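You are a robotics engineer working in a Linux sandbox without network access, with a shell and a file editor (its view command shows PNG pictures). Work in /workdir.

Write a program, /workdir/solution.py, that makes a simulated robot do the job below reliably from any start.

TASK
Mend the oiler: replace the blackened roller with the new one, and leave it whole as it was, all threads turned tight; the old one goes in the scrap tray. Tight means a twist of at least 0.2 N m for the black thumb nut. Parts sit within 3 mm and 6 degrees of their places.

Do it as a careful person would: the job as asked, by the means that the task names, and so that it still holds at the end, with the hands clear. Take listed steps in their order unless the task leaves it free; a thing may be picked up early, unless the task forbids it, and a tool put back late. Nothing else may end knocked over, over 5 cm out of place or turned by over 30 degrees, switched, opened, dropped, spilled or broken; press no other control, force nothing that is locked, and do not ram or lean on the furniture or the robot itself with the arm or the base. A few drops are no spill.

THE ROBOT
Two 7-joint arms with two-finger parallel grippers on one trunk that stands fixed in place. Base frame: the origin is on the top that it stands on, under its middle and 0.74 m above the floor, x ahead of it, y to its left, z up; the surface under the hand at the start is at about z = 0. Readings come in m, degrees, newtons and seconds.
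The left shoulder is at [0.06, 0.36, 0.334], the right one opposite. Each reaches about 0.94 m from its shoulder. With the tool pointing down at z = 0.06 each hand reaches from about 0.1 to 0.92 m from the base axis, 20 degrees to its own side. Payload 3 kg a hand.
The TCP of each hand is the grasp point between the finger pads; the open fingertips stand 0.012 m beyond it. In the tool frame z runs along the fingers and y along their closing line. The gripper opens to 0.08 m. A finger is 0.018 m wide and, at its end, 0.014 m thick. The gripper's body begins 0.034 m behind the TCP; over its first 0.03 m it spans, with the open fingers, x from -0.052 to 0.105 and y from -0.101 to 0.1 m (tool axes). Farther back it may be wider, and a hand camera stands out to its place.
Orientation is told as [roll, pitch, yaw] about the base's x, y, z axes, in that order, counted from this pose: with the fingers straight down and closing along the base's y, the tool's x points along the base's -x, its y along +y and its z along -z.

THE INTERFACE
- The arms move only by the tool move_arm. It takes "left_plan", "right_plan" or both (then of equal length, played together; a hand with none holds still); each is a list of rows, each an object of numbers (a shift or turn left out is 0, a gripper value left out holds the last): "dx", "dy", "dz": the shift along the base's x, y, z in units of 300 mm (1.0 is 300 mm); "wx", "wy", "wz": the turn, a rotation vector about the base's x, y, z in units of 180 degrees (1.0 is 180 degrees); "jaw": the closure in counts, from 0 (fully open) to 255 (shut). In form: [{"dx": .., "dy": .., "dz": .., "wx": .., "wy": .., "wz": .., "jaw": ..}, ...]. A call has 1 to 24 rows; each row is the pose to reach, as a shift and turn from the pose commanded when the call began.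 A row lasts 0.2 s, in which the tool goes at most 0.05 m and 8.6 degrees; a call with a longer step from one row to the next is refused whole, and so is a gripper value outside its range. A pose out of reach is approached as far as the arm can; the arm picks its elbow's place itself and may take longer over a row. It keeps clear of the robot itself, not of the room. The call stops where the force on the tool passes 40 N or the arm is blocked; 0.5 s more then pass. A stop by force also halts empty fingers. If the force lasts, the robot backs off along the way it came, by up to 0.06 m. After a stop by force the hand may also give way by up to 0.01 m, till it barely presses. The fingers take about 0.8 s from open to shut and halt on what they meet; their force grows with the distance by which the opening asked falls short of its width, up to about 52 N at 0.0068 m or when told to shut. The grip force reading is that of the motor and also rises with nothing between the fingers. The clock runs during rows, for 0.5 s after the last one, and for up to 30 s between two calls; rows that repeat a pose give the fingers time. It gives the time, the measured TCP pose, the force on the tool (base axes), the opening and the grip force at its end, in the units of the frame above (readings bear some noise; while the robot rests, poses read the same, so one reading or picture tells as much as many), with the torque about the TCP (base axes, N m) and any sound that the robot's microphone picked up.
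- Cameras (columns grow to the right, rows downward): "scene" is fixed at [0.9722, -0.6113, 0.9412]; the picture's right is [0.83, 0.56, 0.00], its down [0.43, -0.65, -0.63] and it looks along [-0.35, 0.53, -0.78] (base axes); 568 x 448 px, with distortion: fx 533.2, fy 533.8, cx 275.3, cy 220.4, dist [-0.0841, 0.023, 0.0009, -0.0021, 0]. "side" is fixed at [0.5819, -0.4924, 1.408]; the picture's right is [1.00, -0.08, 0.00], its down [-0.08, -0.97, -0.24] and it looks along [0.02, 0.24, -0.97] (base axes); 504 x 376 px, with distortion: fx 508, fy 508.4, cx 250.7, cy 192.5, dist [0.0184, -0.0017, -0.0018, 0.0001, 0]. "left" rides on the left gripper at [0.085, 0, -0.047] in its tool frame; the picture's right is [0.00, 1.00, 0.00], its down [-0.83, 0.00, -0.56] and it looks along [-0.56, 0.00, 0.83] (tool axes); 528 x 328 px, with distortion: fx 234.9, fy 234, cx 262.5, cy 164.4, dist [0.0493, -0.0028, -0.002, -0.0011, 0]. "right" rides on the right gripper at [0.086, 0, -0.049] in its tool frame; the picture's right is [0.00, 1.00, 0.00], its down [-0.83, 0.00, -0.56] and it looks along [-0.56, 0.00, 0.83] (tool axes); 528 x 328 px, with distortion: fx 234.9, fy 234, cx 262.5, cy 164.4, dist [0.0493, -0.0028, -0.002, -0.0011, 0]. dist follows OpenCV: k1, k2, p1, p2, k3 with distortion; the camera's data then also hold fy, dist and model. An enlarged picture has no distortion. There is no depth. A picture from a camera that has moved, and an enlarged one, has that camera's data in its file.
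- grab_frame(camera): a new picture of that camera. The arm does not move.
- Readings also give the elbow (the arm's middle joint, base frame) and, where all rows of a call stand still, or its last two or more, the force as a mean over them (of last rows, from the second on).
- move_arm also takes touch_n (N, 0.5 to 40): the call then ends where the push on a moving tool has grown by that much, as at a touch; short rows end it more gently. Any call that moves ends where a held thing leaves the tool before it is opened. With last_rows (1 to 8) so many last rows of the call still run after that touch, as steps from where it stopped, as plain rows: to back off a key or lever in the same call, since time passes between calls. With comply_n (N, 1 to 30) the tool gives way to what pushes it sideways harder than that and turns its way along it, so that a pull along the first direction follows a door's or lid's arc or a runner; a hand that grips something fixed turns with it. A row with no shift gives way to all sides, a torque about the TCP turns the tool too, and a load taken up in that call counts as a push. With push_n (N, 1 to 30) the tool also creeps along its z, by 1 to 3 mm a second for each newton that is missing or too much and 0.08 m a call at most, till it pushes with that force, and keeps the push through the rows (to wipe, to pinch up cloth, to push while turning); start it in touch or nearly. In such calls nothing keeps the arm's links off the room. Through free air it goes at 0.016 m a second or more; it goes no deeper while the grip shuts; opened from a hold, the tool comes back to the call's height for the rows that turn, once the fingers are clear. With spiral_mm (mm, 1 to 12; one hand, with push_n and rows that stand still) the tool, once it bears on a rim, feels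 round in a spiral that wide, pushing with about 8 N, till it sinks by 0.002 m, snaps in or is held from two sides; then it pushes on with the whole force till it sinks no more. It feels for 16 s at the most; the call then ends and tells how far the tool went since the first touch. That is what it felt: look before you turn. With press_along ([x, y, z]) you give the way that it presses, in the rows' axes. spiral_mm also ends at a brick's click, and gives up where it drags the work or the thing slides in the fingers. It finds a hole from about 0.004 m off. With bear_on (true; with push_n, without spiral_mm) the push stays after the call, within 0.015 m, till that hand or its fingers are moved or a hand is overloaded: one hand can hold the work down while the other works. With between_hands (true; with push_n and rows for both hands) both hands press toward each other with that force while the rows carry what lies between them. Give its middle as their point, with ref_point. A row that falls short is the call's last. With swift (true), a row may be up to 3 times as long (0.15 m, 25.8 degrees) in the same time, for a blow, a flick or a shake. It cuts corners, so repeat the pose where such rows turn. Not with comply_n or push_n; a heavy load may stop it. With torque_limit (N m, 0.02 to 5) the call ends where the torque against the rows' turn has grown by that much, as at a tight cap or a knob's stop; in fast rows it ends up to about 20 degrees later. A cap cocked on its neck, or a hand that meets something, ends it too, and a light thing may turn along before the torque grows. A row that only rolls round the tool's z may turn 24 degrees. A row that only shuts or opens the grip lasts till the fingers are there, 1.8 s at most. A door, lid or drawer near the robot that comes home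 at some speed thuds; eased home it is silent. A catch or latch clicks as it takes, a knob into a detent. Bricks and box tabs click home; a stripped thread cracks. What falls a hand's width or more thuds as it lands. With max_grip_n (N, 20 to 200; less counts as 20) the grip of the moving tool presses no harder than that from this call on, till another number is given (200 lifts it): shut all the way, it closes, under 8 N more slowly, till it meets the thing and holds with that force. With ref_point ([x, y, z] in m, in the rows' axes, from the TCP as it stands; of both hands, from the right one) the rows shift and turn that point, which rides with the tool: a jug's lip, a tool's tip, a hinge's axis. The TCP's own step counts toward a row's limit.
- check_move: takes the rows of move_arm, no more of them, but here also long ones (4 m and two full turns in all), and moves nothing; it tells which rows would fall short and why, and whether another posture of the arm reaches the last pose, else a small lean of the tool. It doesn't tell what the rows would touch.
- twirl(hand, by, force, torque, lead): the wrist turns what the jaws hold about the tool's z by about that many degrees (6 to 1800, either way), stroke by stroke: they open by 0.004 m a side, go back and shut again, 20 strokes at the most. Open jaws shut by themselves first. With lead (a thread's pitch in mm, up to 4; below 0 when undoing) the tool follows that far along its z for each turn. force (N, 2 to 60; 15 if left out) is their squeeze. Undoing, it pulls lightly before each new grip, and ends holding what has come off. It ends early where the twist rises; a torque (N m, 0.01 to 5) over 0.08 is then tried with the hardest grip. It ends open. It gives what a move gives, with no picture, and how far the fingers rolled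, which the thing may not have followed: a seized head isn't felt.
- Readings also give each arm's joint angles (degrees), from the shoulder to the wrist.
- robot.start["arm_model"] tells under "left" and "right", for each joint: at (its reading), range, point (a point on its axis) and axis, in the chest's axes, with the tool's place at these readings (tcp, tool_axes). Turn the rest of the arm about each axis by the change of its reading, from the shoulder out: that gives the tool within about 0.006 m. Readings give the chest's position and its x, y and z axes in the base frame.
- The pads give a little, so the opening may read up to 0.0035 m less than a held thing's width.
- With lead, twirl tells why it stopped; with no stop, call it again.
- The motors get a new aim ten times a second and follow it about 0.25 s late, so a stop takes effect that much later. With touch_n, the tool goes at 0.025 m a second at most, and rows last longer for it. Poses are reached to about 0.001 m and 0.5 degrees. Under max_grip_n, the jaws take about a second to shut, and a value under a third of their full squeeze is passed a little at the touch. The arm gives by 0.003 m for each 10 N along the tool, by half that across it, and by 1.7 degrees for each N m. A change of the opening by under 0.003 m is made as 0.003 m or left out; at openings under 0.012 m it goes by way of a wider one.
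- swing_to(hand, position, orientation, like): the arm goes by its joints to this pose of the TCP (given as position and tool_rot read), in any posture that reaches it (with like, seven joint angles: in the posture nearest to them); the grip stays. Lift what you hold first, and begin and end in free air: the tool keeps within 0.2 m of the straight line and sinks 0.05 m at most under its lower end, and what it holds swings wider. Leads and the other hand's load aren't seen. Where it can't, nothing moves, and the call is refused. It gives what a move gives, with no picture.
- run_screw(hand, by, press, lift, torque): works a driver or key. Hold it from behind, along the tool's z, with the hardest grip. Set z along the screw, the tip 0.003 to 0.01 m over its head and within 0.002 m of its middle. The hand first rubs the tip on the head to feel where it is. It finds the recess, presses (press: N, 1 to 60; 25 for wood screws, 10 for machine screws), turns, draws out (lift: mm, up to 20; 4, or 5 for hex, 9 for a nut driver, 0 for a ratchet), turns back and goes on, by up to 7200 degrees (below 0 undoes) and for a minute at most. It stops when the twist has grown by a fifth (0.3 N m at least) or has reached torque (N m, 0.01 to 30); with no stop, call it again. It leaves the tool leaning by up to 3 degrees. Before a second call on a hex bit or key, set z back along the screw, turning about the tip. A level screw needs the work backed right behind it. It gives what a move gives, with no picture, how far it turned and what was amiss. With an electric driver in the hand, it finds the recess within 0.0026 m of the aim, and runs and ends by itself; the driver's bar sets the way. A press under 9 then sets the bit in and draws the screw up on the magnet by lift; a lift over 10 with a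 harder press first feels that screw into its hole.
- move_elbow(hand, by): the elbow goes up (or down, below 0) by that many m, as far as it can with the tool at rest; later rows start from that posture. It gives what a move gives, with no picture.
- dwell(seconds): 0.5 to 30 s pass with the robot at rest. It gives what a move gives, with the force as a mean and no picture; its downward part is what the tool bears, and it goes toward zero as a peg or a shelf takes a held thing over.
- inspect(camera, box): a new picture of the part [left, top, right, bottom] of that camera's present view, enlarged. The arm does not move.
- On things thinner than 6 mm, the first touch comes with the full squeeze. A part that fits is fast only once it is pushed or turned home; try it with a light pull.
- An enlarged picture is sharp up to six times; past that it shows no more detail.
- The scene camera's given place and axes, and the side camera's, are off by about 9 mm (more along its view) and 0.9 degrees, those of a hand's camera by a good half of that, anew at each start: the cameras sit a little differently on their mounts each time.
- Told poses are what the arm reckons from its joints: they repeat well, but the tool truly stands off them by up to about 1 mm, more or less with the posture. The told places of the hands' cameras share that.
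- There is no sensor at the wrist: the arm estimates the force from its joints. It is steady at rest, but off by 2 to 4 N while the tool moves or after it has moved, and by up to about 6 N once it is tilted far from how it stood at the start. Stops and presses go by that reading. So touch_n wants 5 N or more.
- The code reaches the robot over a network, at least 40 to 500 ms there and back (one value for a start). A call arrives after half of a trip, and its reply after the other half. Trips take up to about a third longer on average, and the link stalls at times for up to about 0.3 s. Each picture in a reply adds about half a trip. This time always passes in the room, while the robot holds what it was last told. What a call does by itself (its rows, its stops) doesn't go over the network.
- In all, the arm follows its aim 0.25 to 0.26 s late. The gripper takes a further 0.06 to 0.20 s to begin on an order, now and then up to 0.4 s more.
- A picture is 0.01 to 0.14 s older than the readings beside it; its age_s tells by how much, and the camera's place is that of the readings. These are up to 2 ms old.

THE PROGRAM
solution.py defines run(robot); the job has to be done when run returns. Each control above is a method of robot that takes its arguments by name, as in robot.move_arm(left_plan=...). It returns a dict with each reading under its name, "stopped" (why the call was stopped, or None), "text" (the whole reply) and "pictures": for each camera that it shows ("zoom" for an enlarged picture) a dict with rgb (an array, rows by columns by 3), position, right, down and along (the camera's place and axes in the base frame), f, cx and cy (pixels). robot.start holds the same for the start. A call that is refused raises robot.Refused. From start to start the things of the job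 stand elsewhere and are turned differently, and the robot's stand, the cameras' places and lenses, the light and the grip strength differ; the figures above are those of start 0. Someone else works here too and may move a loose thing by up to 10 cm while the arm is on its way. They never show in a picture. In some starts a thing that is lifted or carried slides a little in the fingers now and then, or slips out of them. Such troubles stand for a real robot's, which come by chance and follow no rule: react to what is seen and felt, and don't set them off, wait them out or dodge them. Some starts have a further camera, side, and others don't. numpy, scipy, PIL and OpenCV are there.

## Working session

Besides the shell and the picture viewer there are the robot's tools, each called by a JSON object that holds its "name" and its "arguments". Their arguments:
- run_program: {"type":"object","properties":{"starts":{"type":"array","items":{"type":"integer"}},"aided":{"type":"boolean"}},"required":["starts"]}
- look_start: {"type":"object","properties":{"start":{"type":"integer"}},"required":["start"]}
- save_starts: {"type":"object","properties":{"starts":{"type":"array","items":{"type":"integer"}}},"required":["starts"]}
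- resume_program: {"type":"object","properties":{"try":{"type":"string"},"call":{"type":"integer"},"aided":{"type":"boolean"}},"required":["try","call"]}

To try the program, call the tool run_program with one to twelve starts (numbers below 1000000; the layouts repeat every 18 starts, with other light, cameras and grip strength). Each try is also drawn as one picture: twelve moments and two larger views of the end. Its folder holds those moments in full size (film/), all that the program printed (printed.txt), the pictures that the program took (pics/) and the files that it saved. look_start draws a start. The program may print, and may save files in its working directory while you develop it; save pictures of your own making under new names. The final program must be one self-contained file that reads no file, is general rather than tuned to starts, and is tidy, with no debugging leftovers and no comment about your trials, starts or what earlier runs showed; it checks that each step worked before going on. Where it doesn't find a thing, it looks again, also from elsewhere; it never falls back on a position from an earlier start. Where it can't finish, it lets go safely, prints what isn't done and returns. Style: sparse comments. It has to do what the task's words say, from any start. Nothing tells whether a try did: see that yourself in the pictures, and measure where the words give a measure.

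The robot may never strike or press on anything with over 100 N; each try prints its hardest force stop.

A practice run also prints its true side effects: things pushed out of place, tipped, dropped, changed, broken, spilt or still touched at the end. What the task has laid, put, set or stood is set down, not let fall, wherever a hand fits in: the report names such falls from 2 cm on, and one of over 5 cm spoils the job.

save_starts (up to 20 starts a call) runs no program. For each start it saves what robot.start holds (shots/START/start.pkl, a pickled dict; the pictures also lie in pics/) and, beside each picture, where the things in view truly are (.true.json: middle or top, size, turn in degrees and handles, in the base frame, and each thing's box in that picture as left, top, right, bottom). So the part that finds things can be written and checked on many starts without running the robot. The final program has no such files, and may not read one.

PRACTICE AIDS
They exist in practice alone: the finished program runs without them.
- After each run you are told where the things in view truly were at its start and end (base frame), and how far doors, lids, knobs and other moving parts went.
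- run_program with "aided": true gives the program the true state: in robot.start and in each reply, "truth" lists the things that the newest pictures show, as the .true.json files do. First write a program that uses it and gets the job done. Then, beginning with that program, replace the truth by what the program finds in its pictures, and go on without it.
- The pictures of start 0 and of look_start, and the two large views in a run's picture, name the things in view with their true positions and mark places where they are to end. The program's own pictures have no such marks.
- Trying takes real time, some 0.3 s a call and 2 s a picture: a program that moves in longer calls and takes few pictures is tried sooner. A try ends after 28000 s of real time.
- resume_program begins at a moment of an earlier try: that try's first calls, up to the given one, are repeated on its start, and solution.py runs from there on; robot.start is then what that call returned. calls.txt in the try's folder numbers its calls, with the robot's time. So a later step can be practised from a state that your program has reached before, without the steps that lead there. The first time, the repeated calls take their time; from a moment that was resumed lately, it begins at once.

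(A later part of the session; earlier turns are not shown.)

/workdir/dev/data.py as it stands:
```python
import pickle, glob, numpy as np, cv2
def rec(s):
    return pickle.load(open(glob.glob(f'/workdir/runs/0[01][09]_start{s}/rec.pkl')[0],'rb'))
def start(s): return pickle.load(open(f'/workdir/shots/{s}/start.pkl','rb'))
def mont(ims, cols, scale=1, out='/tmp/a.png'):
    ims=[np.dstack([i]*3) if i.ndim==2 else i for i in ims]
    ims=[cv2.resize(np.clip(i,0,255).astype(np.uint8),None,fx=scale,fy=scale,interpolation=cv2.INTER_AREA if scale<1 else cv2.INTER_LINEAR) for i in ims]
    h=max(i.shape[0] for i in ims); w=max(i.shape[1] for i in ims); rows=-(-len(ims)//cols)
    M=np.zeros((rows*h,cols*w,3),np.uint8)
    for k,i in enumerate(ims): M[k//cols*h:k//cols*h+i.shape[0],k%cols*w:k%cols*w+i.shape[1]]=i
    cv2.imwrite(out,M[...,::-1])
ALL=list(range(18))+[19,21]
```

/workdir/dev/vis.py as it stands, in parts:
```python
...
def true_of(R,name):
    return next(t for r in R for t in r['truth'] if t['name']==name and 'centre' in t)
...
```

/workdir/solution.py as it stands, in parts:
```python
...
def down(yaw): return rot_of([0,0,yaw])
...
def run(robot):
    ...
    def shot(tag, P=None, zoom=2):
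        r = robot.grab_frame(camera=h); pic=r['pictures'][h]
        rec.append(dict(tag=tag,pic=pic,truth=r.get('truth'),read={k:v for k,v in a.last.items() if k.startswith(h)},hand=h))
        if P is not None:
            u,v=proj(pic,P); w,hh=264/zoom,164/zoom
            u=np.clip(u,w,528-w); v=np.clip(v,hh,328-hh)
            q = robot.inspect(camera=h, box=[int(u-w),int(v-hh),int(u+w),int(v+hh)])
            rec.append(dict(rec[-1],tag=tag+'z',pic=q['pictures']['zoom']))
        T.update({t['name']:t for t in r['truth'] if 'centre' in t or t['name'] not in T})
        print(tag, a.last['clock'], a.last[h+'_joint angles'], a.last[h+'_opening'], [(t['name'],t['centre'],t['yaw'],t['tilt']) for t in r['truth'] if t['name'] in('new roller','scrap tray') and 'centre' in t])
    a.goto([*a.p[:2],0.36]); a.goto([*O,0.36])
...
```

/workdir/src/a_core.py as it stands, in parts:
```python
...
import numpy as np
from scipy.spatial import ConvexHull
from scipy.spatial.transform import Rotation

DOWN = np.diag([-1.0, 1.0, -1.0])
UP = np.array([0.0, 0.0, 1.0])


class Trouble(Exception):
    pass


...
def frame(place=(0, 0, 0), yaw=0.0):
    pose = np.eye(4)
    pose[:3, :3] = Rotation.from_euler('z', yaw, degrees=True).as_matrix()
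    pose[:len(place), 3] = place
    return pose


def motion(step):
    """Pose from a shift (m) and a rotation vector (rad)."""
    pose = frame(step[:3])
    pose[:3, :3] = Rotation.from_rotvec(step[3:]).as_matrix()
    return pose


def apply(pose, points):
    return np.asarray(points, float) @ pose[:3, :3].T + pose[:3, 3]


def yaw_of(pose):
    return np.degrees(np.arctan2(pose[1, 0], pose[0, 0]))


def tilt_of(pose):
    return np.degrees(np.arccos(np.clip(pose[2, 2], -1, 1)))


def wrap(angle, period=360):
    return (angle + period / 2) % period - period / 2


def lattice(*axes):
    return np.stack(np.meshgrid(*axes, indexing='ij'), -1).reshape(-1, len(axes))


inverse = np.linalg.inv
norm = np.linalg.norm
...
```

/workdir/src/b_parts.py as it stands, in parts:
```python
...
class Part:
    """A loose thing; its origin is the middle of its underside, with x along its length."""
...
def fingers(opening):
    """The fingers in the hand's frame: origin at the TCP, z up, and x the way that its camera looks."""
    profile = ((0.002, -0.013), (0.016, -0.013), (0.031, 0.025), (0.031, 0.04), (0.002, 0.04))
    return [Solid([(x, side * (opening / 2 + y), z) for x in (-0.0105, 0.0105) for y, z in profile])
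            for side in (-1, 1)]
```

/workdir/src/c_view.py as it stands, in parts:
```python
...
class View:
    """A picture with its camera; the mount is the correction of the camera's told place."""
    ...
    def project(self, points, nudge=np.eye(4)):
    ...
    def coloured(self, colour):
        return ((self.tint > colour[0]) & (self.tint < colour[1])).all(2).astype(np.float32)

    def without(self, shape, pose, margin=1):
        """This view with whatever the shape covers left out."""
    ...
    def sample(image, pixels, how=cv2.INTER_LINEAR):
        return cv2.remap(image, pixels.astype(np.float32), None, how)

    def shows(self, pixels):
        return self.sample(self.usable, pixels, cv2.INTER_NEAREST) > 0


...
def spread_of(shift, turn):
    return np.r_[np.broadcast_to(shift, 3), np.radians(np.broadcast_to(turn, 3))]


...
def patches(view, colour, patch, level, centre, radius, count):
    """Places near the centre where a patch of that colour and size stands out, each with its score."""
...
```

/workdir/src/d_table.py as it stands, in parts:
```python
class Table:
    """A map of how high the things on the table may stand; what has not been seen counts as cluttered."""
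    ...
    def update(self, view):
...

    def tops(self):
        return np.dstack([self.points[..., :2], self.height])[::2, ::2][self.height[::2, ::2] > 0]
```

View /tmp/a.png

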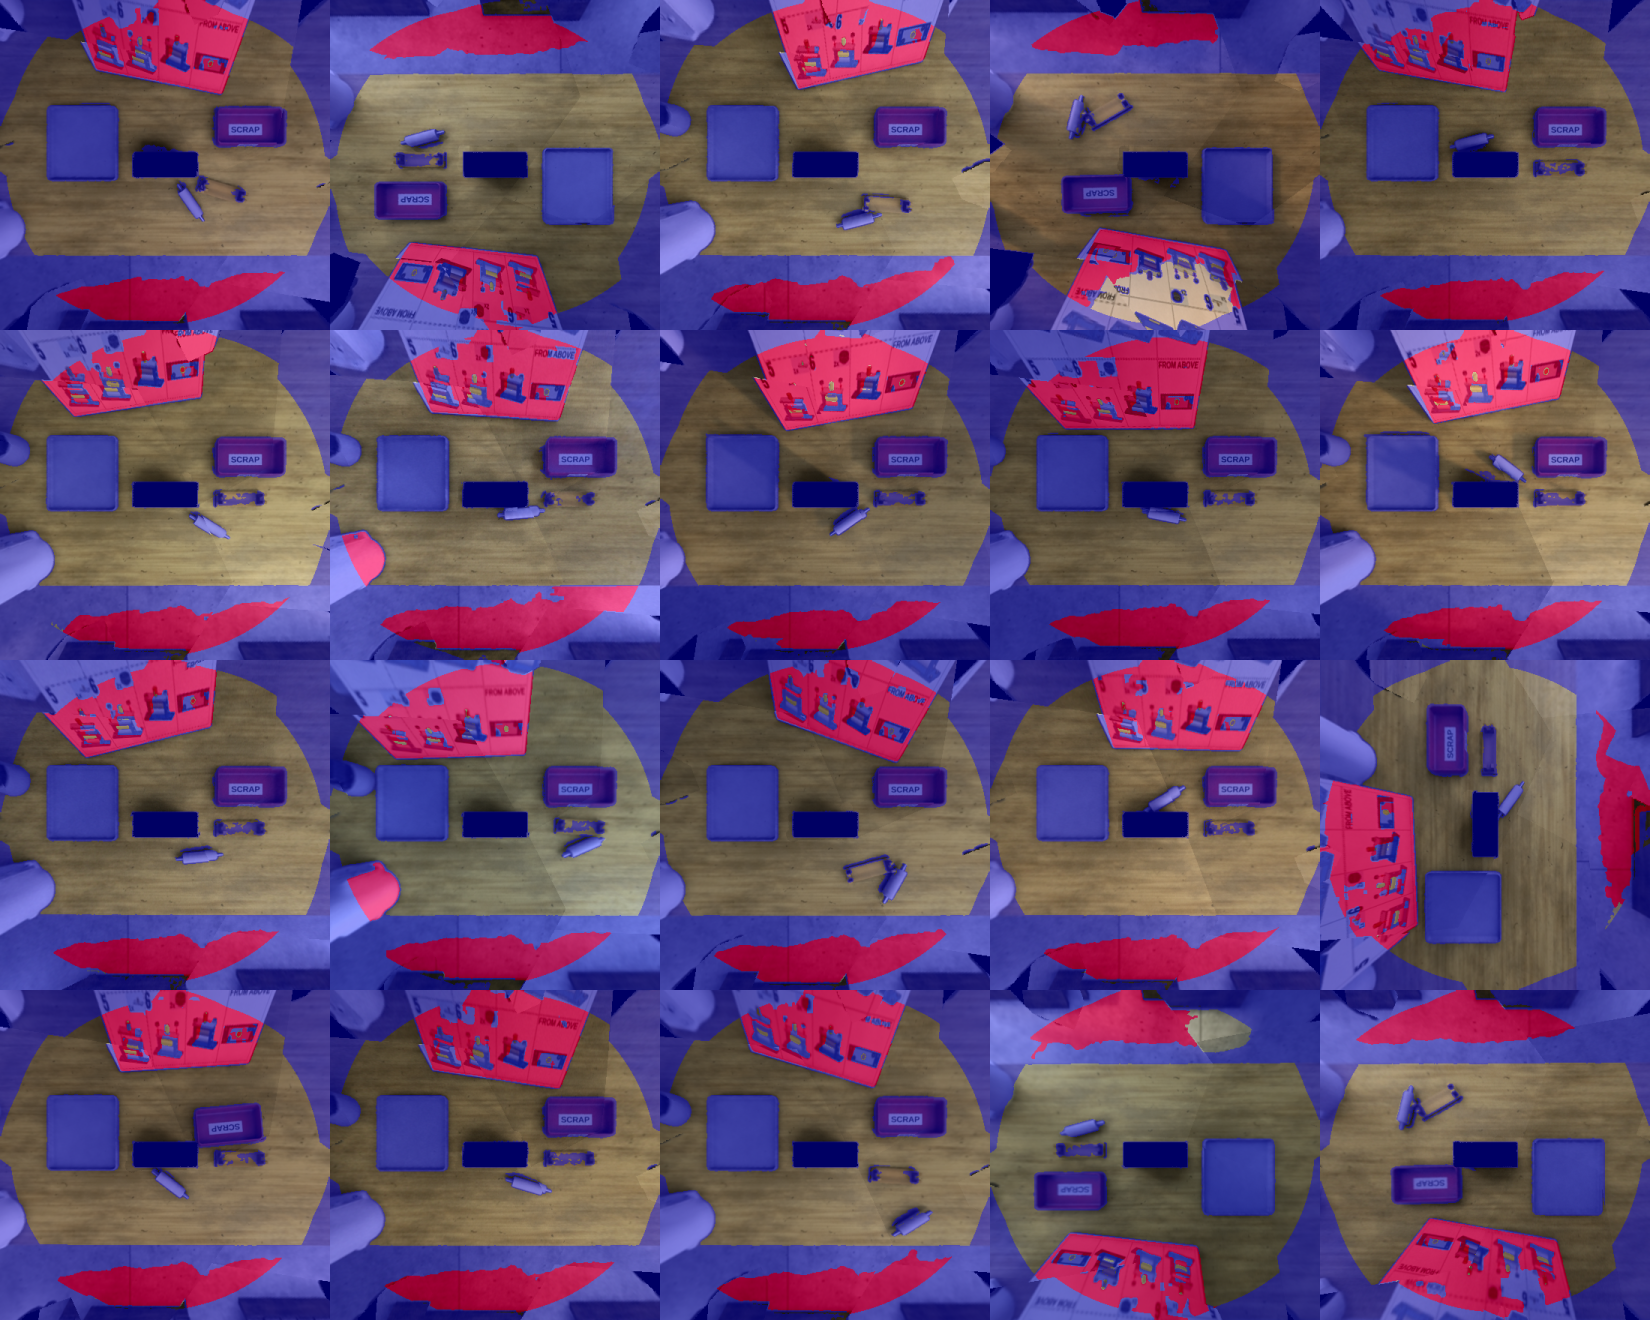

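```bash
cd /workdir; python - <<'E'
s=open('src/d_table.py').read()
i=s.index('    def tops')
s=s[:i]+'''    def block(self, place, radius):
        near = norm(self.points[..., :2] - place[:2], axis=2) < radius
        self.height[near] = np.maximum(self.height[near], self.CLUTTER)

    def tops(self):
        _, labels = cv2.connectedComponents((self.height == 0).astype(np.uint8))
        bare = labels == 1 + np.bincount(labels.ravel(), minlength=2)[1:].argmax()
        return np.dstack([self.points[..., :2], np.maximum(self.height, self.CLUTTER)])[::2, ::2][~bare[::2, ::2]]


def blue_places(pictures):
    """The places on the table that look bluest in these pictures."""
    points = lattice(np.arange(0.2, 0.9, 0.005), np.arange(-0.5, 0.5, 0.005), [0.02]).reshape(140, -1, 3)
    blue = 0
    for view in map(View, pictures):
        pixels = view.project(points)
        blue = blue + cv2.GaussianBlur(view.sample(view.coloured(BLUE), pixels) * view.shows(pixels), (0, 0), 8)
    while blue.max() > 0.03:
        place = points[np.unravel_index(blue.argmax(), blue.shape)]
        yield place[:2]
        blue[norm(points - place, axis=2) < 0.2] = 0
'''
open('src/d_table.py','w').write(s)
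s=open('src/a_core.py').read()
s=s.replace('''DOWN = np.diag([-1.0, 1.0, -1.0])
UP = np.array([0.0, 0.0, 1.0])


class Trouble(Exception):
    pass
''','''CARRY = 0.165       # height of the TCP at which a held part clears the whole oiler
HIGH = 0.36         # height of the TCP at which the hand clears the leaflet


class Mishap(Exception):
    """A step did not work, but may be tried again."""


class Failure(Exception):
    """The job cannot go on."""
''').replace("from scipy.spatial import ConvexHull","from scipy.spatial import ConvexHull, KDTree")
s=s.replace('''def apply(pose''','''def lifted(pose, by):
    return frame((0, 0, by)) @ pose


def at_height(pose, height):
    return lifted(pose, height - pose[2, 3])


def apply(pose''')
open('src/a_core.py','w').write(s)
E
cat > src/e_arm.py <<'E'


# ---------------------------------------------------------------- the arm

def clearance(hand, opening, tops):
    """How far the hand at this pose stays from things of which the tops are given."""
    x, y, z = apply(inverse(hand), tops).T
    y, pad = np.abs(y), opening / 2
    blocks = ((-0.01, 0.01, pad, pad + 0.015, -0.012), (-0.01, 0.01, pad, pad + 0.022, 0.003),
              (-0.011, 0.011, pad, pad + 0.028, 0.016), (-0.021, 0.021, -1, 0.102, 0.034),
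              (-0.031, 0.031, -1, 0.102, 0.045), (0.03, 0.053, -1, 0.017, 0.045),
              (-0.111, -0.075, -1, 0.013, 0.042), (-0.085, -0.03, -1, 0.006, 0.068), (-0.08, 0.08, -1, 0.08, 0.11))
    return min(np.max([x0 - x, x - x1, y0 - y, y - y1, z0 - z], 0).min(initial=1) for x0, x1, y0, y1, z0 in blocks)


class Arm:
    def __init__(self, robot, side):
        self.robot, self.side, self.reading = robot, side, robot.start
        self.sign = 1 if side == 'left' else -1
        self.shoulder = np.array([0.06, 0.36 * self.sign, 0.334])

    @property
    def pose(self):
        pose = frame(self.reading[self.side + '_position'])
        pose[:3, :3] = Rotation.from_euler('xyz', self.reading[self.side + '_tool_rot'], degrees=True).as_matrix()
        return pose

    @property
    def height(self):
        return self.pose[2, 3]

    @property
    def opening(self):
        return self.reading[self.side + '_opening']

    @property
    def torque(self):
        return self.reading[self.side + '_ft_torque'][2]

    def bearing(self, place):
        return np.degrees(np.arctan2(place[1] - self.shoulder[1], place[0] - self.shoulder[0]))

    def twist(self, hand):
        """How far the last joint stands from the middle of its range, counter-clockwise from above."""
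        return wrap(yaw_of(hand) - self.bearing(hand[:2, 3]) + 45 * self.sign)

    def twisted(self, place, twist):
        return frame(place, self.bearing(place) - 45 * self.sign + twist)

    def slack(self, hand):
        """By how much the pose lies within the arm's reach."""
        up = hand[:3, 2]
        wrist = hand[:3, 3] + 0.21 * up - self.shoulder
        outward = wrist - (wrist @ up) * up
        span = norm(wrist - 0.088 * outward / norm(outward))
        return min(0.712 - span, span - 0.205, (150 - abs(self.twist(hand))) / 1000)

    def play(self, rows, **options):
        self.reading = self.robot.move_arm(**{self.side + '_plan': rows}, **options)
        if self.reading['stopped'] and 'touch_n' not in options:
            raise Mishap(self.reading['stopped'])

    @staticmethod
    def row(shift=(0, 0, 0), turn=(0, 0, 0)):
        return dict(zip(('dx', 'dy', 'dz', 'wx', 'wy', 'wz'), np.r_[np.divide(shift, 0.3), np.divide(turn, 180)].tolist()))

    @staticmethod
    def jaw(opening):
        return {'jaw': int(np.clip(round(255 * (1 - opening / 0.08)), 0, 255))}

    def go(self, goal, pace=0.035):
        """Moves along an arc round the shoulder, turning the way that the last joint allows."""
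        start = self.pose
        ends = np.array([(self.bearing(p[:2, 3]), norm(p[:2, 3] - self.shoulder[:2]), p[2, 3]) for p in (start, goal)])
        sweep, outward, rise = ends[1] - ends[0]
        turn = self.twist(goal) - self.twist(start) + sweep
        lean = Rotation.from_matrix((inverse(frame(yaw=turn) @ start) @ goal)[:3, :3]).as_rotvec()
        length = norm([np.radians(sweep) * ends[:, 1].max(), outward, rise])
        count = int(max(length / pace, (abs(turn) + np.degrees(norm(lean))) / 8.3)) + 1
        path = []
        for share in np.linspace(0, 1, count + 1):
            bearing, radius, height = ends[0] + share * (ends[1] - ends[0])
            pose = frame(yaw=share * turn) @ start @ motion(np.r_[0, 0, 0, share * lean])
            pose[:3, 3] = apply(frame(self.shoulder[:2], bearing), (radius, 0, height))
            path.append(pose)
        for first in range(0, count, 20):
            origin, *poses = path[first:first + 21]
            rows = [self.row(p[:3, 3] - origin[:3, 3],
                             Rotation.from_matrix(p[:3, :3] @ origin[:3, :3].T).as_rotvec(degrees=True)) for p in poses]
            self.play(rows + rows[-1:])

    def settle(self, goal):
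        for _ in range(3):
            error = inverse(self.pose) @ goal
            if norm(error[:3, 3]) < 0.0003 and abs(yaw_of(error)) < 0.2 and tilt_of(error) < 0.4:
                return
            self.go(goal)

    def rise(self, height=CARRY):
        if self.height < height - 0.005:
            self.go(at_height(self.pose, height), 0.02)

    def travel(self, goal, height=CARRY):
        self.rise(min(height, CARRY))
        self.go(at_height(goal, height))

    def lower(self, height):
        """Goes straight down to that height, or until the hand meets something."""
        for _ in range(3):
            drop = height - self.height
            count = min(int(-drop / 0.005) + 1, 23)
            if count < 1:
                return
            rows = [self.row((0, 0, max(drop, -0.115) * (k + 1) / count)) for k in range(count)]
            before = self.height
            self.play(rows + rows[-1:], touch_n=7)
            if self.height < height + 0.004 or self.height > before - 0.002:
                return

    def grip(self, opening):
        self.play([self.jaw(opening)])

    def spin(self, opening, angle, rise=0.0, step=23.0):
        """Sets the fingers, then rolls the hand."""
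        count = int(abs(angle) / step) + 1
        rows = [self.row((0, 0, rise * k / count), (0, 0, angle * k / count)) for k in range(1, count + 1)]
        self.play([self.jaw(opening)] + rows)
E
cat > src/f_job.py <<'E'


# ---------------------------------------------------------------- the job

class Job:
    def __init__(self, robot):
        self.robot = robot
        self.arms = {side: Arm(robot, side) for side in ('left', 'right')}
        self.arm = self.oiler = self.table = self.wood = None
        self.mount = np.eye(4)
        self.held, self.hold = None, None      # the part in the hand, and its pose in the hand's frame
        self.old = Part('blackened roller', ROLLER, SOOT, (0.048, 0.015, 0.018), 0.03, 0.018)
        self.new = Part('new roller', ROLLER, WHITE, (0.048, 0.015, 0.018), 0.03, 0.018)
        self.upper = Part('yellow roller', ROLLER, YELLOW, (0.048, 0.015, 0.018), 0.03, 0.018)
        self.wick = Part('wick bar', WICK, RED, (0.056, 0.011, 0.012), 0.024, 0.014)
        self.bridge = Part('bridge', BRIDGE, STEEL, (0.07, 0.028, 0.007), 0.028, 0.032)
        self.nuts = [Part(f'{which} thumb nut', NUT, BLACK, (0.0115, 0.0115, 0.01), 0.024, 0.0145)
                     for which in ('first', 'second')]
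        self.tray = Part('scrap tray', TRAY, RED, (0.099, 0.054, 0.024))
        self.parts = [self.old, self.new, self.upper, self.wick, self.bridge, *self.nuts, self.tray]

    # ------------------------------------------------------------ looking

    def look(self):
        arm = self.arm
        arm.reading = self.robot.grab_frame(camera=arm.side)
        view = View(arm.reading['pictures'][arm.side], self.mount, self.wood)
        return view.without(fingers(arm.opening), arm.pose)

    def in_oiler(self, part):
        return part.pose is not None and (np.abs(apply(inverse(self.oiler), part.pose[:3, 3])[:2]) < (0.1, 0.036)).all()

    def beside_oiler(self, view):
        view = view.without(FRAME, self.oiler, 5)
        for part in self.parts:
            if part is self.held:
                view = view.without(part.shape, self.arm.pose @ self.hold, 21)
            elif self.in_oiler(part):
                view = view.without(part.shape, part.pose, 7)
        return view

    def find_oiler(self):
        scan = [(x, y) for x in (0.6, 0.4) for y in (-0.15, 0.15, -0.4, 0.4)]
        for place in [*blue_places(self.robot.start['pictures'].values())][:3] + scan:
            for _ in range(2):
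                self.use_arm('left' if place[1] > 0 else 'right')
                self.arm.go(self.arm.twisted((*place, HIGH), -45))
                view = self.look()
                sightings = [fit(view, WHOLE, guess, spread_of((0.015, 0.015, 0.012), (0, 0, 6)))
                             for guess, _ in patches(view, STEEL, (0.07, 0.028, 0.1), 0, place, 0.2, 3)]
                pose, support = max(sightings, key=lambda sighting: sighting[1], default=(None, 0))
                if support < 0.55:
                    break
                place = pose[:2, 3]
                if place[1] * self.arm.sign > -0.03:
                    self.oiler = frame(place, yaw_of(pose))
                    return
        raise Failure('the oiler was not found')

    def use_arm(self, side):
        if self.arm is not self.arms[side]:
            idle = self.arms['left' if side == 'right' else 'right']
            idle.rise(HIGH + 0.05)
            idle.go(frame((0.38, 0.5 * idle.sign, 0.45)))
            self.arm = self.arms[side]
            self.arm.rise(HIGH)
            self.arm.grip(0.08)

    def survey(self):
        """Looks at the oiler from all round, which gives its pose and the true place of the hand's camera."""
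        views, guesses = [], []
        for twist, ahead, aside, height in ((-135, 0.02, 0.05, HIGH), (-45, 0.02, -0.05, HIGH), (45, 0.02, 0.05, HIGH),
                                            (135, 0.02, -0.05, HIGH), (135, 0, 0.03, 0.21), (45, 0.02, -0.03, 0.21),
                                            (-45, 0, 0.03, 0.21), (-135, 0.02, -0.03, 0.21)):
            self.arm.go(self.arm.twisted((*self.oiler[:2, 3], height), twist) @ frame((-ahead, aside)))
            view = self.look()
            guess, support = fit(view, WHOLE, self.oiler, spread_of((0.018, 0.018, 0.012), (0, 0, 3)), 5)
            if support > 0.55:
                views.append(view)
                guesses.append(guess)
        if len(views) < 4:
            raise Mishap('the oiler was not seen clearly')
        oiler, mount, support = calibrate(views, WHOLE, guesses)
        if support < 0.55:
            raise Mishap('the views of the oiler do not agree')
        self.oiler, self.mount, self.wood = oiler, mount, np.median([view.wood for view in views], 0)
        places = [(0, 0, z) for z in (0.015, 0.015, 0.045, 0.075, POST_TOP)] + [(*stud, 0.1) for stud in STUDS]
        for part, place in zip(self.parts, places):
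            part.seat = oiler @ frame(place)
            part.pose = None if part is self.new else part.seat
        self.table = Table(oiler[:2, 3])
        views = views[:4]
        for view in views:
            self.table.update(self.beside_oiler(view))
        for part in (self.tray, self.new):
            if not self.recognise(part, views, oiler[:2, 3], 0.5):
                self.hunt(part)

    def recognise(self, part, views, centre, radius, enough=0.66):
        """Takes the best sighting of a part in these views as its pose, if it is good enough."""
        sightings = []
        for view in views:
            beside = self.beside_oiler(view)
            if part is self.new and self.tray.pose is not None:
                beside = beside.without(TRAY[:1], self.tray.pose, 9)
            sightings += find(beside, part, 0, centre, radius)
        others = [p.pose[:3, 3] for p in self.parts if p is not part and p.shape is part.shape and p.pose is not None]
        sightings = [(pose, quality) for pose, quality in sightings
                     if all(norm(pose[:3, 3] - other) > 0.015 for other in others)]
        pose, quality = max(sightings, key=lambda sighting: sighting[1], default=(None, 0))
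        if quality < enough * (0.85 if part is self.tray else 1):
            return False
        if part.pose is not None and abs(wrap(yaw_of(pose) - yaw_of(part.pose))) > 90:
            pose = pose @ frame(yaw=180)
        part.pose = pose
        return True

    def hunt(self, part):
        """Looks for a part from high up: round where it was last, then round the oiler."""
        centres = [] if part.pose is None else [part.pose[:2, 3]]
        centres += [self.oiler[:2, 3] + shift for shift in ((0, 0), (0.15, 0.2 * self.arm.sign), (-0.1, 0.2 * self.arm.sign))]
        for centre in centres:
            outward = centre - self.arm.shoulder[:2]
            place = self.arm.shoulder[:2] + outward * np.clip(norm(outward), 0.36, 0.7) / norm(outward)
            self.arm.rise(HIGH - 0.04)
            for twist in (45, 135, -45, -135):
                self.arm.go(self.arm.twisted((*place, HIGH - 0.04), twist))
                view = self.look()
                self.table.update(self.beside_oiler(view))
                if self.recognise(part, [view], centre, 0.4):
                    return
        raise Failure(f'the {part.name} was not found')

    def check_hold(self):
        """Measures how the held part sits in the fingers."""
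        view, part = self.look(), self.held
        turn = (0, 5, 8) if part is self.bridge else (0, 0, 0) if part in self.nuts else (0, 6, 1)
        hand = self.arm.pose
        aligned = frame(self.hold[:3, 3])
        if part is self.bridge:
            turn = (5, 1, 8)
        shift = (0.001, 0.007, 0.007) if part is self.bridge else (0.007, 0.001, 0.007)
        pose, support = fit(view, part.shape, hand @ self.hold, spread_of(shift, turn), 5)
        if support > 0.5:
            self.hold = inverse(hand) @ pose
        return support

    # ------------------------------------------------------------ planning

    def obstacles(self, centre, radius, *known):
        """The tops of all that stands near a place; known things count by their shapes alone."""
        tops = self.table.tops()
        for pose, extent in [(self.oiler, (0.104, 0.04))] + [
                (part.pose, np.abs(np.vstack([s.corners for s in part.shape])[:, :2]).max(0) + 0.007) for part in known]:
            tops = tops[(np.abs(apply(inverse(pose), tops)[:, :2]) > extent).any(1)]
        shapes = [(FRAME, self.oiler)] + [(p.shape, p.pose) for p in self.parts if p is not self.held and p.pose is not None]
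        tops = np.vstack([tops] + [apply(pose, solid.samples[::3, :3]) for shape, pose in shapes for solid in shape])
        return tops[norm(tops[:, :2] - centre[:2], axis=1) < radius]

    def margin(self, hand, part, tops):
        slack = min(self.arm.slack(hand), self.arm.slack(at_height(hand, CARRY)) + 0.005)
        return min(slack, clearance(hand, part.width + 0.012, tops)) if slack > 0 else slack - 0.02

    def grasps(self, part):
        """The ways to take a part, as the hand's pose in the part's frame, each with its cost."""
        top = (0, 0, part.grasp)
        if part in self.nuts:
            return [(frame(top, yaw), 0) for yaw in range(0, 360, 30)]
        if part is self.bridge:
            return [(frame(top, yaw), 0 if yaw % 180 == 90 else 0.02) for yaw in range(0, 360, 45)]
        leans = (0, -12, 12, -22, 22) if part.shape is ROLLER and not self.in_oiler(part) else (0,)
        return [(frame(top, yaw) @ motion((-shift, 0, 0, 0, np.radians(lean), 0)),
                 0.03 * abs(shift - 0.008) + abs(lean) / 10000)
                for yaw in (0, 180) for shift in np.arange(-0.036, 0.037, 0.004) for lean in leans]

    def best_goal(self, part, hold, goals, tops):
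        """The hand's pose that brings a part held like this to one of the goals with most room, and that room."""
        hands = [goal @ inverse(hold) for goal in goals]
        margins = [-0.05 if tilt_of(hand) > 6 and part is not self.old else self.margin(hand, part, tops) for hand in hands]
        best = np.argmax([min(margin, 0.006) - 1e-5 * k for k, margin in enumerate(margins)])
        return hands[best], margins[best]

    def goals(self, part):
        """Where a part may end, best first, and what stands round there."""
        if part is self.old:
            goals = [self.tray.pose @ frame((x, 0, TRAY_FLOOR), yaw) for x in (0, -0.01, 0.01) for yaw in (0, 180)]
            return goals, self.obstacles(self.tray.pose[:2, 3], 0.2, self.tray)
        yaws = range(0, 360, 90) if part in self.nuts else (0, 180) if part is self.new else (0,)
        goals = [part.seat @ frame(yaw=yaw) for yaw in yaws]
        return goals, np.vstack([apply(self.oiler, solid.samples[::2, :3]) for solid in FRAME])

    def plan_grasp(self, part, for_good):
        tops = self.obstacles(part.pose[:2, 3], 0.17, part)
        goals = self.goals(part) if for_good and part not in self.nuts else None
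        best, best_merit = None, -np.inf
        for grasp, cost in sorted(self.grasps(part), key=lambda option: option[1]):
            if best_merit > 0.06 - cost:
                break
            hand = part.pose @ grasp
            here = self.margin(hand, part, tops)
            there = self.best_goal(part, inverse(grasp), *goals)[1] if goals and here > -0.01 else 0.006 * (not goals)
            merit = 10 * min(here, 0.003) + np.clip(here, 0, 0.006) + 0.018 * (there > 0.002) + np.clip(there, -0.02, 0.006)
            merit -= cost + abs(self.arm.twist(hand) - self.arm.twist(self.arm.pose)) / 2e5
            if merit > best_merit:
                best, best_merit = grasp, merit
        return best

    def free_spot(self, part):
        """The hand's pose for laying the held part on bare table, with room for it and for the hand."""
        tops = self.obstacles(self.oiler[:2, 3], 0.8)
        anything, tall = KDTree(tops[:, :2]), KDTree(tops[tops[:, 2] > 0.04, :2])
        length, width = np.abs(np.vstack([solid.corners for solid in part.shape])[:, :2]).max(0)
        outline = lattice(np.linspace(-length, length, 5), (-width, width), [0])
        reach = lattice((-0.03, 0.03), (-0.1, -0.05, 0.05, 0.1), [0]).tolist() + [[-0.11, 0, 0], [-0.07, 0, 0], [0.05, 0, 0]]
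        places = self.oiler[:3, 3] + lattice(*[np.arange(-0.36, 0.37, 0.015)] * 2, [0])
        radius = norm(places[:, :2] - self.arm.shoulder[:2], axis=1)
        places = places[(radius > 0.37) & (radius < 0.72) & (places[:, 0] > 0.28)]
        options = []
        for turn in (0, -90, 90, 180):
            lying = frame(yaw=yaw_of(self.arm.pose @ self.hold) + turn)
            hand = lying @ inverse(self.hold)
            feet = np.vstack([apply(lying, outline), apply(hand, [(0, y * (part.width / 2 + 0.02), 0) for y in (-1, 1)])])
            room = anything.query((places[:, None] + feet)[..., :2])[0].min(1)
            headroom = tall.query((places[:, None] + apply(hand, reach))[..., :2])[0].min(1)
            twist = np.abs([self.arm.twist(frame(place) @ hand) for place in places])
            merit = (np.minimum(room, 0.05) + np.minimum(headroom, 0.035) - 0.06 * norm(places - self.oiler[:3, 3], axis=1)
                     - abs(turn) / 30000 - np.maximum(twist - 115, 0) / 500)
            merit[(room < 0.008) | (headroom < 0.012)] = -1
            options.append((merit.max(), frame(places[merit.argmax()]) @ hand))
        merit, hand = max(options, key=lambda option: option[0])
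        if merit < -0.5:
            raise Failure(f'there is no room for the {part.name}')
        return hand

    # ------------------------------------------------------------ handling

    def approach(self, part, for_good):
        """Brings the open hand over a part, looking at it on the way; gives the grasp."""
        arm = self.arm
        for _ in range(4):
            grasp = self.plan_grasp(part, for_good)
            arm.travel(part.pose @ grasp)
            if self.in_oiler(part):
                return grasp
            view = self.look()
            self.table.update(self.beside_oiler(view))
            if not self.recognise(part, [view], part.pose[:2, 3], 0.16):
                self.hunt(part)
                continue
            grasp = self.plan_grasp(part, for_good)
            error = inverse(arm.pose) @ at_height(part.pose @ grasp, CARRY)
            if norm(error[:3, 3]) < 0.04 and abs(yaw_of(error)) < 35:
                return grasp
        raise Mishap(f'the {part.name} is not where it was')

    def take(self, part, for_good):
        arm = self.arm
        grasp = self.approach(part, for_good)
        arm.grip(part.width + 0.012)
        tops = self.obstacles(part.pose[:2, 3], 0.17, part)
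        hover = next((h for h in np.arange(0.04, 0.14, 0.01)
                      if clearance(lifted(part.pose @ grasp, h), part.width + 0.012, tops) > 0.015), 0.14)
        arm.settle(at_height(part.pose @ grasp, CARRY))
        arm.go(lifted(part.pose @ grasp, hover))
        if not self.in_oiler(part):
            spread = spread_of((0.003, 0.003, 0.0002), (0, 0, 0 if part in self.nuts else 2))
            pose, support = fit(self.look(), part.shape, part.pose, spread)
            if support < 0.45:
                raise Mishap(f'the {part.name} has been moved')
            part.pose = pose
        hand = part.pose @ grasp
        arm.settle(lifted(hand, hover))
        arm.lower(hand[2, 3])
        if arm.height > hand[2, 3] + 0.004:
            raise Mishap(f'the hand met something on its way to the {part.name}')
        self.close_on(part)
        arm.rise()

    def close_on(self, part):
        self.arm.grip(0)
        if abs(self.arm.opening - part.width) > 0.003:
            self.arm.grip(part.width + 0.012)
            raise Mishap(f'the fingers missed the {part.name}')
        self.held, self.hold = part, inverse(self.arm.pose) @ part.pose
        self.hold[1, 3] = 0

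    def let_go(self):
        self.held.pose = self.arm.pose @ self.hold
        width, self.held = self.held.width, None
        self.arm.grip(width + 0.009)

    def set_down(self, hand):
        self.arm.go(lifted(hand, 0.045))
        self.arm.lower(hand[2, 3] - 0.002)
        if self.arm.height > hand[2, 3] + 0.004:
            self.table.block(hand[:2, 3], 0.04)
            raise Mishap(f'the {self.held.name} met something on its way down')
        self.let_go()
        self.arm.rise()

    def park(self, part):
        hand = self.free_spot(part)
        self.arm.travel(hand)
        self.check_hold()
        lying = self.arm.pose @ self.hold
        self.set_down(frame(lying[:2, 3], yaw_of(lying)) @ inverse(self.hold))

    def aim(self, part):
        """The hand's pose for the held part's goal; a part that cannot get there as it is held is laid down."""
        hand, margin = self.best_goal(part, self.hold, *self.goals(part))
        if margin < 0.001:
            self.park(part)
            raise Mishap(f'the {part.name} needs another grip')
        return hand

    def scrap(self, part):
        arm = self.arm
        self.aim(part)
        stands = [arm.twisted(self.tray.pose[:2, 3], twist) for twist in range(-135, 136, 15)]
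        stands = [at_height(stand @ frame((-0.02, aside)), 0.22) for stand in stands for aside in (-0.15, 0.15)]
        tops = self.obstacles(self.tray.pose[:2, 3], 0.4)
        stand = max(stands, key=lambda p: min(self.margin(p, part, tops), 0.04) - 0.1 * norm(p[:2, 3] - self.oiler[:2, 3]))
        arm.travel(stand, 0.22)
        if not self.recognise(self.tray, [self.look()], self.tray.pose[:2, 3], 0.25):
            self.hunt(self.tray)
        arm.travel(self.aim(part))
        self.check_hold()
        self.set_down(self.aim(part))
        view = self.look()
        print('scrap', fit(view, part.shape, part.pose, spread_of((0.008, 0.008, 0.002), (0, 0, 5)))[1])

    def insert(self, part):
        """Lowers the held part into its slots or onto its studs."""
        arm = self.arm
        nut = part in self.nuts
        entry = (STUD_TOP if nut or part is self.bridge else POST_TOP) + 0.008 - part.seat[2, 3]

        def goal():
            if nut:
                return lifted(arm.twisted(part.seat[:3, 3], 135) @ frame(-self.hold[:3, 3]), 0.006)
            return self.aim(part)

        arm.travel(goal())
        arm.go(lifted(goal(), entry))
        self.check_hold()
        hand = goal()
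        arm.settle(lifted(hand, entry))
        arm.lower(hand[2, 3] - 0.002)
        if arm.height > hand[2, 3] + 0.003:
            raise Mishap(f'the {part.name} did not go in')
        self.let_go()
        if not nut:
            arm.rise()
            view = self.look().without(POSTS, self.oiler) if part is not self.bridge else self.look()
            print('seated', fit(view, part.shape, part.seat, spread_of((0.003, 0.003, 0.003), (0, 2, 2)))[1])

    def unscrew(self, nut):
        arm = self.arm
        hand = lifted(arm.twisted(nut.seat[:3, 3], -135), nut.grasp)
        arm.travel(hand)
        arm.grip(0.035)
        arm.settle(lifted(hand, 0.03))
        arm.lower(hand[2, 3])
        for stroke in range(14):
            arm.spin(0, 270, 0.00075)
            if abs(arm.opening - nut.width) > 0.003:
                raise Mishap(f'the fingers missed the {nut.name}')
            if stroke >= 7:
                before = arm.height
                arm.play([arm.row((0, 0, 0.003))] * 2)
                if arm.height > before + 0.0015:
                    self.held, self.hold = nut, frame((0, 0, -nut.grasp))
                    return arm.rise()
                arm.play([arm.row((0, 0, -0.003))])
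            arm.spin(0.033, -270)
        raise Failure(f'the {nut.name} does not come off')

    def screw(self, nut):
        arm = self.arm
        self.insert(nut)
        arm.settle(lifted(arm.twisted(nut.seat[:3, 3], 135), nut.grasp + 0.006))
        for stroke in range(9):
            arm.spin(0.022, -270, -0.00075 * (stroke < 8))
            arm.spin(0.033, 270 if stroke < 8 else 160)
        arm.spin(0.033, -20, step=4)
        arm.spin(0, -40, step=4)
        self.robot.dwell(seconds=0.5)
        arm.grip(0.033)
        nut.pose = nut.seat
        arm.rise()

    def recover(self):
        part = self.held
        if part and self.arm.opening < part.width - 0.004:
            fallen = self.arm.pose @ self.hold
            part.pose, self.held = frame(fallen[:2, 3], yaw_of(fallen)), None
            if self.in_oiler(part):
                part.pose = part.seat
        self.arm.rise()

    def move(self, part, deliver):
        for _ in range(6):
            try:
                if self.held is not part:
                    if part in self.nuts and self.in_oiler(part):
                        self.unscrew(part)
                    else:
                        self.take(part, deliver != self.park)
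                return deliver(part)
            except Mishap as mishap:
                print(f'Trying again: {mishap}')
                self.recover()
        raise Failure(f'the {part.name} could not be moved')

    def work(self):
        self.find_oiler()
        self.survey()
        for part in (*self.nuts, self.bridge, self.wick, self.upper):
            self.move(part, self.park)
        self.move(self.old, self.scrap)
        for part in (self.new, self.upper, self.wick, self.bridge):
            self.move(part, self.insert)
        for nut in self.nuts[::-1]:
            self.move(nut, self.screw)
        self.arm.rise(0.3)


def run(robot):
    job = Job(robot)
    try:
        job.work()
    except (Failure, Mishap, robot.Refused) as failure:
        print(f'Not done: {failure}')
E
cat > dev/hook.py <<'E'


# ======== development hook
import pickle as _pk, traceback as _tb, sys as _sys
_print = print
_REC = []
_STATE = dict(n=0, clock=0, truth={}, last=None)
def log(*a):
    with open('log.txt', 'a') as f: _print(*a, file=f)
def print(*a):
    log('PRINT', *a)
    if str(a[0])[:1].isupper(): _print(f"[{_STATE['n']} {_STATE['clock']}]", *[str(x)[:110] for x in a])
def _fmt(P): return np.r_[P[:3,3]*1000, Rotation.from_matrix(P[:3,:3]).as_euler('xyz',degrees=True)].round(1).tolist()
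def _where():
    return '>'.join(f.name for f in _tb.extract_stack()[:-2] if f.name in Job.__dict__ or f.name in Arm.__dict__).replace('work>','').replace('>play','')
class _Proxy:
    def __init__(s, robot): s.r = robot; s.start = robot.start; s.Refused = robot.Refused
    def __getattr__(s, name):
        def call(**kw):
            r = getattr(s.r, name)(**kw); _STATE['n'] += 1; _STATE['clock'] = r.get('clock')
            h = kw.get('camera') or ('left' if 'left_plan' in kw else 'right' if 'right_plan' in kw else _STATE['last']); _STATE['last'] = h
            extra = [l[:150] for l in r['text'].split('\n') if any(w in l.lower() for w in ('sound', 'heard', 'short', 'microph'))]
            log(_STATE['n'], r.get('clock'), _where(), r.get(h+'_position'), r.get(h+'_tool_rot'), 'F', r.get(h+'_ft_force'), 'Tz', r.get(h+'_ft_torque',[0]*3)[2], 'op', r.get(h+'_opening'), r.get(h+'_finger_force'), 'J', [round(x) for x in r.get(h+'_joint angles',[])], ('STOP ' + r['stopped'][:120]) if r['stopped'] else '', *extra)
            if name == 'grab_frame':
                pic = dict(r['pictures'][h]); pic['png'] = cv2.imencode('.png', np.ascontiguousarray(pic.pop('rgb')))[1]
                J = _STATE['job']
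                _REC.append(dict(n=_STATE['n'], tag=_where(), pic=pic, truth=r.get('truth'), hand=h, read={k: v for k, v in r.items() if k.startswith(h)}, mount=J.mount, wood=J.wood, oiler=J.oiler, held=J.held and J.held.name, hold=J.hold, poses={p.name: p.pose for p in J.parts}))
                for t in r.get('truth') or []:
                    if 'centre' in t and 'nut' not in t['name']:
                        old = _STATE['truth'].get(t['name']); _STATE['truth'][t['name']] = t
                        if old and norm(np.subtract(old['centre'], t['centre'])) > 0.004 and any(w in t['name'] for w in ('tray', 'rest', 'leaflet')): log('   MOVED', t['name'], old['centre'], t['centre'])
                _STATE['now'] = r.get('truth') or []
            return r
        return call
def _err(part, pose):
    key = {'yellow roller': 'yellow upper', 'wick bar': 'wick'}.get(part.name, 'nut' if 'nut' in part.name else part.name)
    ts = [t for t in _STATE.get('now', []) if key in t['name'] and 'centre' in t]
    if not ts or pose is None: return None
    t = min(ts, key=lambda t: norm(np.subtract(t['centre'][:2], pose[:2,3])))
    c = apply(pose, (0, 0, t['size'][2]/2))
    return 'err', ((c - t['centre']) @ pose[:3,:3] * 1000).round(1).tolist(), round(float(wrap(yaw_of(pose)-t['yaw'], 180)), 1), 'true', t['centre'], t['tilt']
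_fit = fit
def fit(view, shape, guess, spread, tries=3):
    p, q = _fit(view, shape, guess, spread, tries)
    if _sys._getframe(1).f_code.co_name not in ('find', '<listcomp>'):
        part = _sys._getframe(1).f_locals.get('part')
        log('   FIT', _sys._getframe(1).f_code.co_name, part and part.name, round(q, 2), 'delta', _fmt(inverse(guess) @ p), *(isinstance(part, Part) and _err(part, p) or ()))
    return p, q
_find = find
def find(view, part, *a):
    out = list(_find(view, part, *a))
    log('   FIND', part.name, [(_fmt(p)[:3], round(float(q), 2)) for p, q in out], *(out and _err(part, max(out, key=lambda x: x[1])[0]) or ()))
    return out
_calibrate = calibrate
def calibrate(*a):
    o = _calibrate(*a); log('   CAL', _fmt(o[0]), _fmt(o[1]), round(o[2], 2)); return o
_init = Job.__init__
def _init2(s, robot): _init(s, robot); _STATE['job'] = s
Job.__init__ = _init2
_run = run
def run(robot):
    try: _run(_Proxy(robot))
    finally:
        _pk.dump(_REC, open('rec.pkl', 'wb')); _print('end', _STATE['n'], _STATE['clock'])
E
cat > build.sh <<'E'
#!/bin/bash
cd /workdir; cat src/[a-z]_*.py > solution.py; for f in "$@"; do cat dev/$f.py >> solution.py; done; python -m py_compile solution.py && wc -l solution.py
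E
chmod +x build.sh; ./build.sh hook; cd dev; cat > t_x.py <<'E'
from vis import *
for s in range(18):
    S=start(s); t=true_of(rec(s),'oiler bridge')['centre'][:2]
    print(s,[[int(norm(p-t)*1000) for p in blue_places([S['pictures'][k] for k in ks])] for ks in (('scene','side','left','right'),('scene','left','right'))],S['left_position'],S['right_position'],S['left_tool_rot'])
E
python t_x.py
```

```text
1047 solution.py
0 [[41, 628, 312, 462, 160], [41, 628, 311, 160, 478]] [0.5621, 0.0982, 0.4027] [0.5544, -0.3956, 0.3146] [0.0, 0.1, 0.0]
1 [[35, 649, 577, 384, 164, 434], [20, 649, 577, 384, 180]] [0.4517, 0.3228, 0.3476] [0.6166, -0.0342, 0.3259] [0.1, 0.0, -0.1]
2 [[45, 390, 155], [35, 389, 165]] [0.5964, 0.1117, 0.3856] [0.4634, -0.3605, 0.3291] [0.0, 0.0, -0.1]
3 [[46, 275, 155, 523], [42, 275, 160]] [0.4262, 0.4037, 0.366] [0.5475, -0.042, 0.3528] [-0.1, 0.1, 0.0]
4 [[29, 550, 321, 175], [36, 330, 680, 165]] [0.6435, 0.1195, 0.3902] [0.5578, -0.4129, 0.3065] [0.0, 0.0, 0.0]
5 [[40, 371, 578, 159], [40, 160, 385]] [0.6223, 0.1055, 0.3242] [0.484, -0.4437, 0.3123] [0.0, 0.0, -0.1]
6 [[47, 155, 292, 506], [46, 155, 291]] [0.6199, 0.1382, 0.3633] [0.4194, -0.3739, 0.3407] [0.0, 0.0, 0.0]
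7 [[10, 350, 626, 447, 190], [14, 626, 356]] [0.5322, 0.0489, 0.3086] [0.4657, -0.2808, 0.3122] [0.0, 0.0, 0.0]
8 [[29, 285, 577, 497, 171], [30, 577, 290, 172]] [0.6333, 0.1459, 0.3354] [0.433, -0.313, 0.3613] [0.0, 0.0, 0.0]
9 [[25, 361, 507, 175], [20, 364, 180]] [0.5547, 0.0762, 0.3619] [0.3956, -0.3378, 0.3151] [0.0, 0.0, 0.0]
10 [[45, 156, 360, 512], [35, 166, 373]] [0.5843, 0.1396, 0.3956] [0.5321, -0.3491, 0.3445] [0.0, 0.0, 0.0]
11 [[50, 292, 149], [50, 296, 150]] [0.5289, 0.0955, 0.3122] [0.4728, -0.3645, 0.3175] [-0.1, 0.1, 0.1]
12 [[30, 530, 324, 170, 558], [35, 530, 328, 165]] [0.48, 0.072, 0.3738] [0.4346, -0.3239, 0.4029] [0.0, 0.0, 0.0]
13 [[29, 754, 420, 333, 170], [20, 754, 403, 345]] [0.577, 0.1321, 0.3629] [0.4829, -0.3861, 0.3033] [0.0, -0.1, 0.0]
14 [[60, 301, 140], [66, 280]] [0.4421, 0.4963, 0.3315] [0.6076, -0.0184, 0.394] [0.0, 0.0, 0.0]
15 [[30, 379, 522, 661, 169], [35, 386, 631, 165]] [0.6425, 0.1436, 0.3764] [0.4599, -0.3151, 0.356] [0.0, 0.0, -0.1]
16 [[52, 161, 496, 367, 352], [54, 167, 371]] [0.5933, 0.1411, 0.3738] [0.4981, -0.3476, 0.3837] [0.0, 0.0, -0.1]
17 [[40, 300, 575, 165], [43, 295, 165]] [0.5572, 0.0523, 0.3036] [0.4174, -0.3677, 0.3096] [0.0, 0.1, 0.0]
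```

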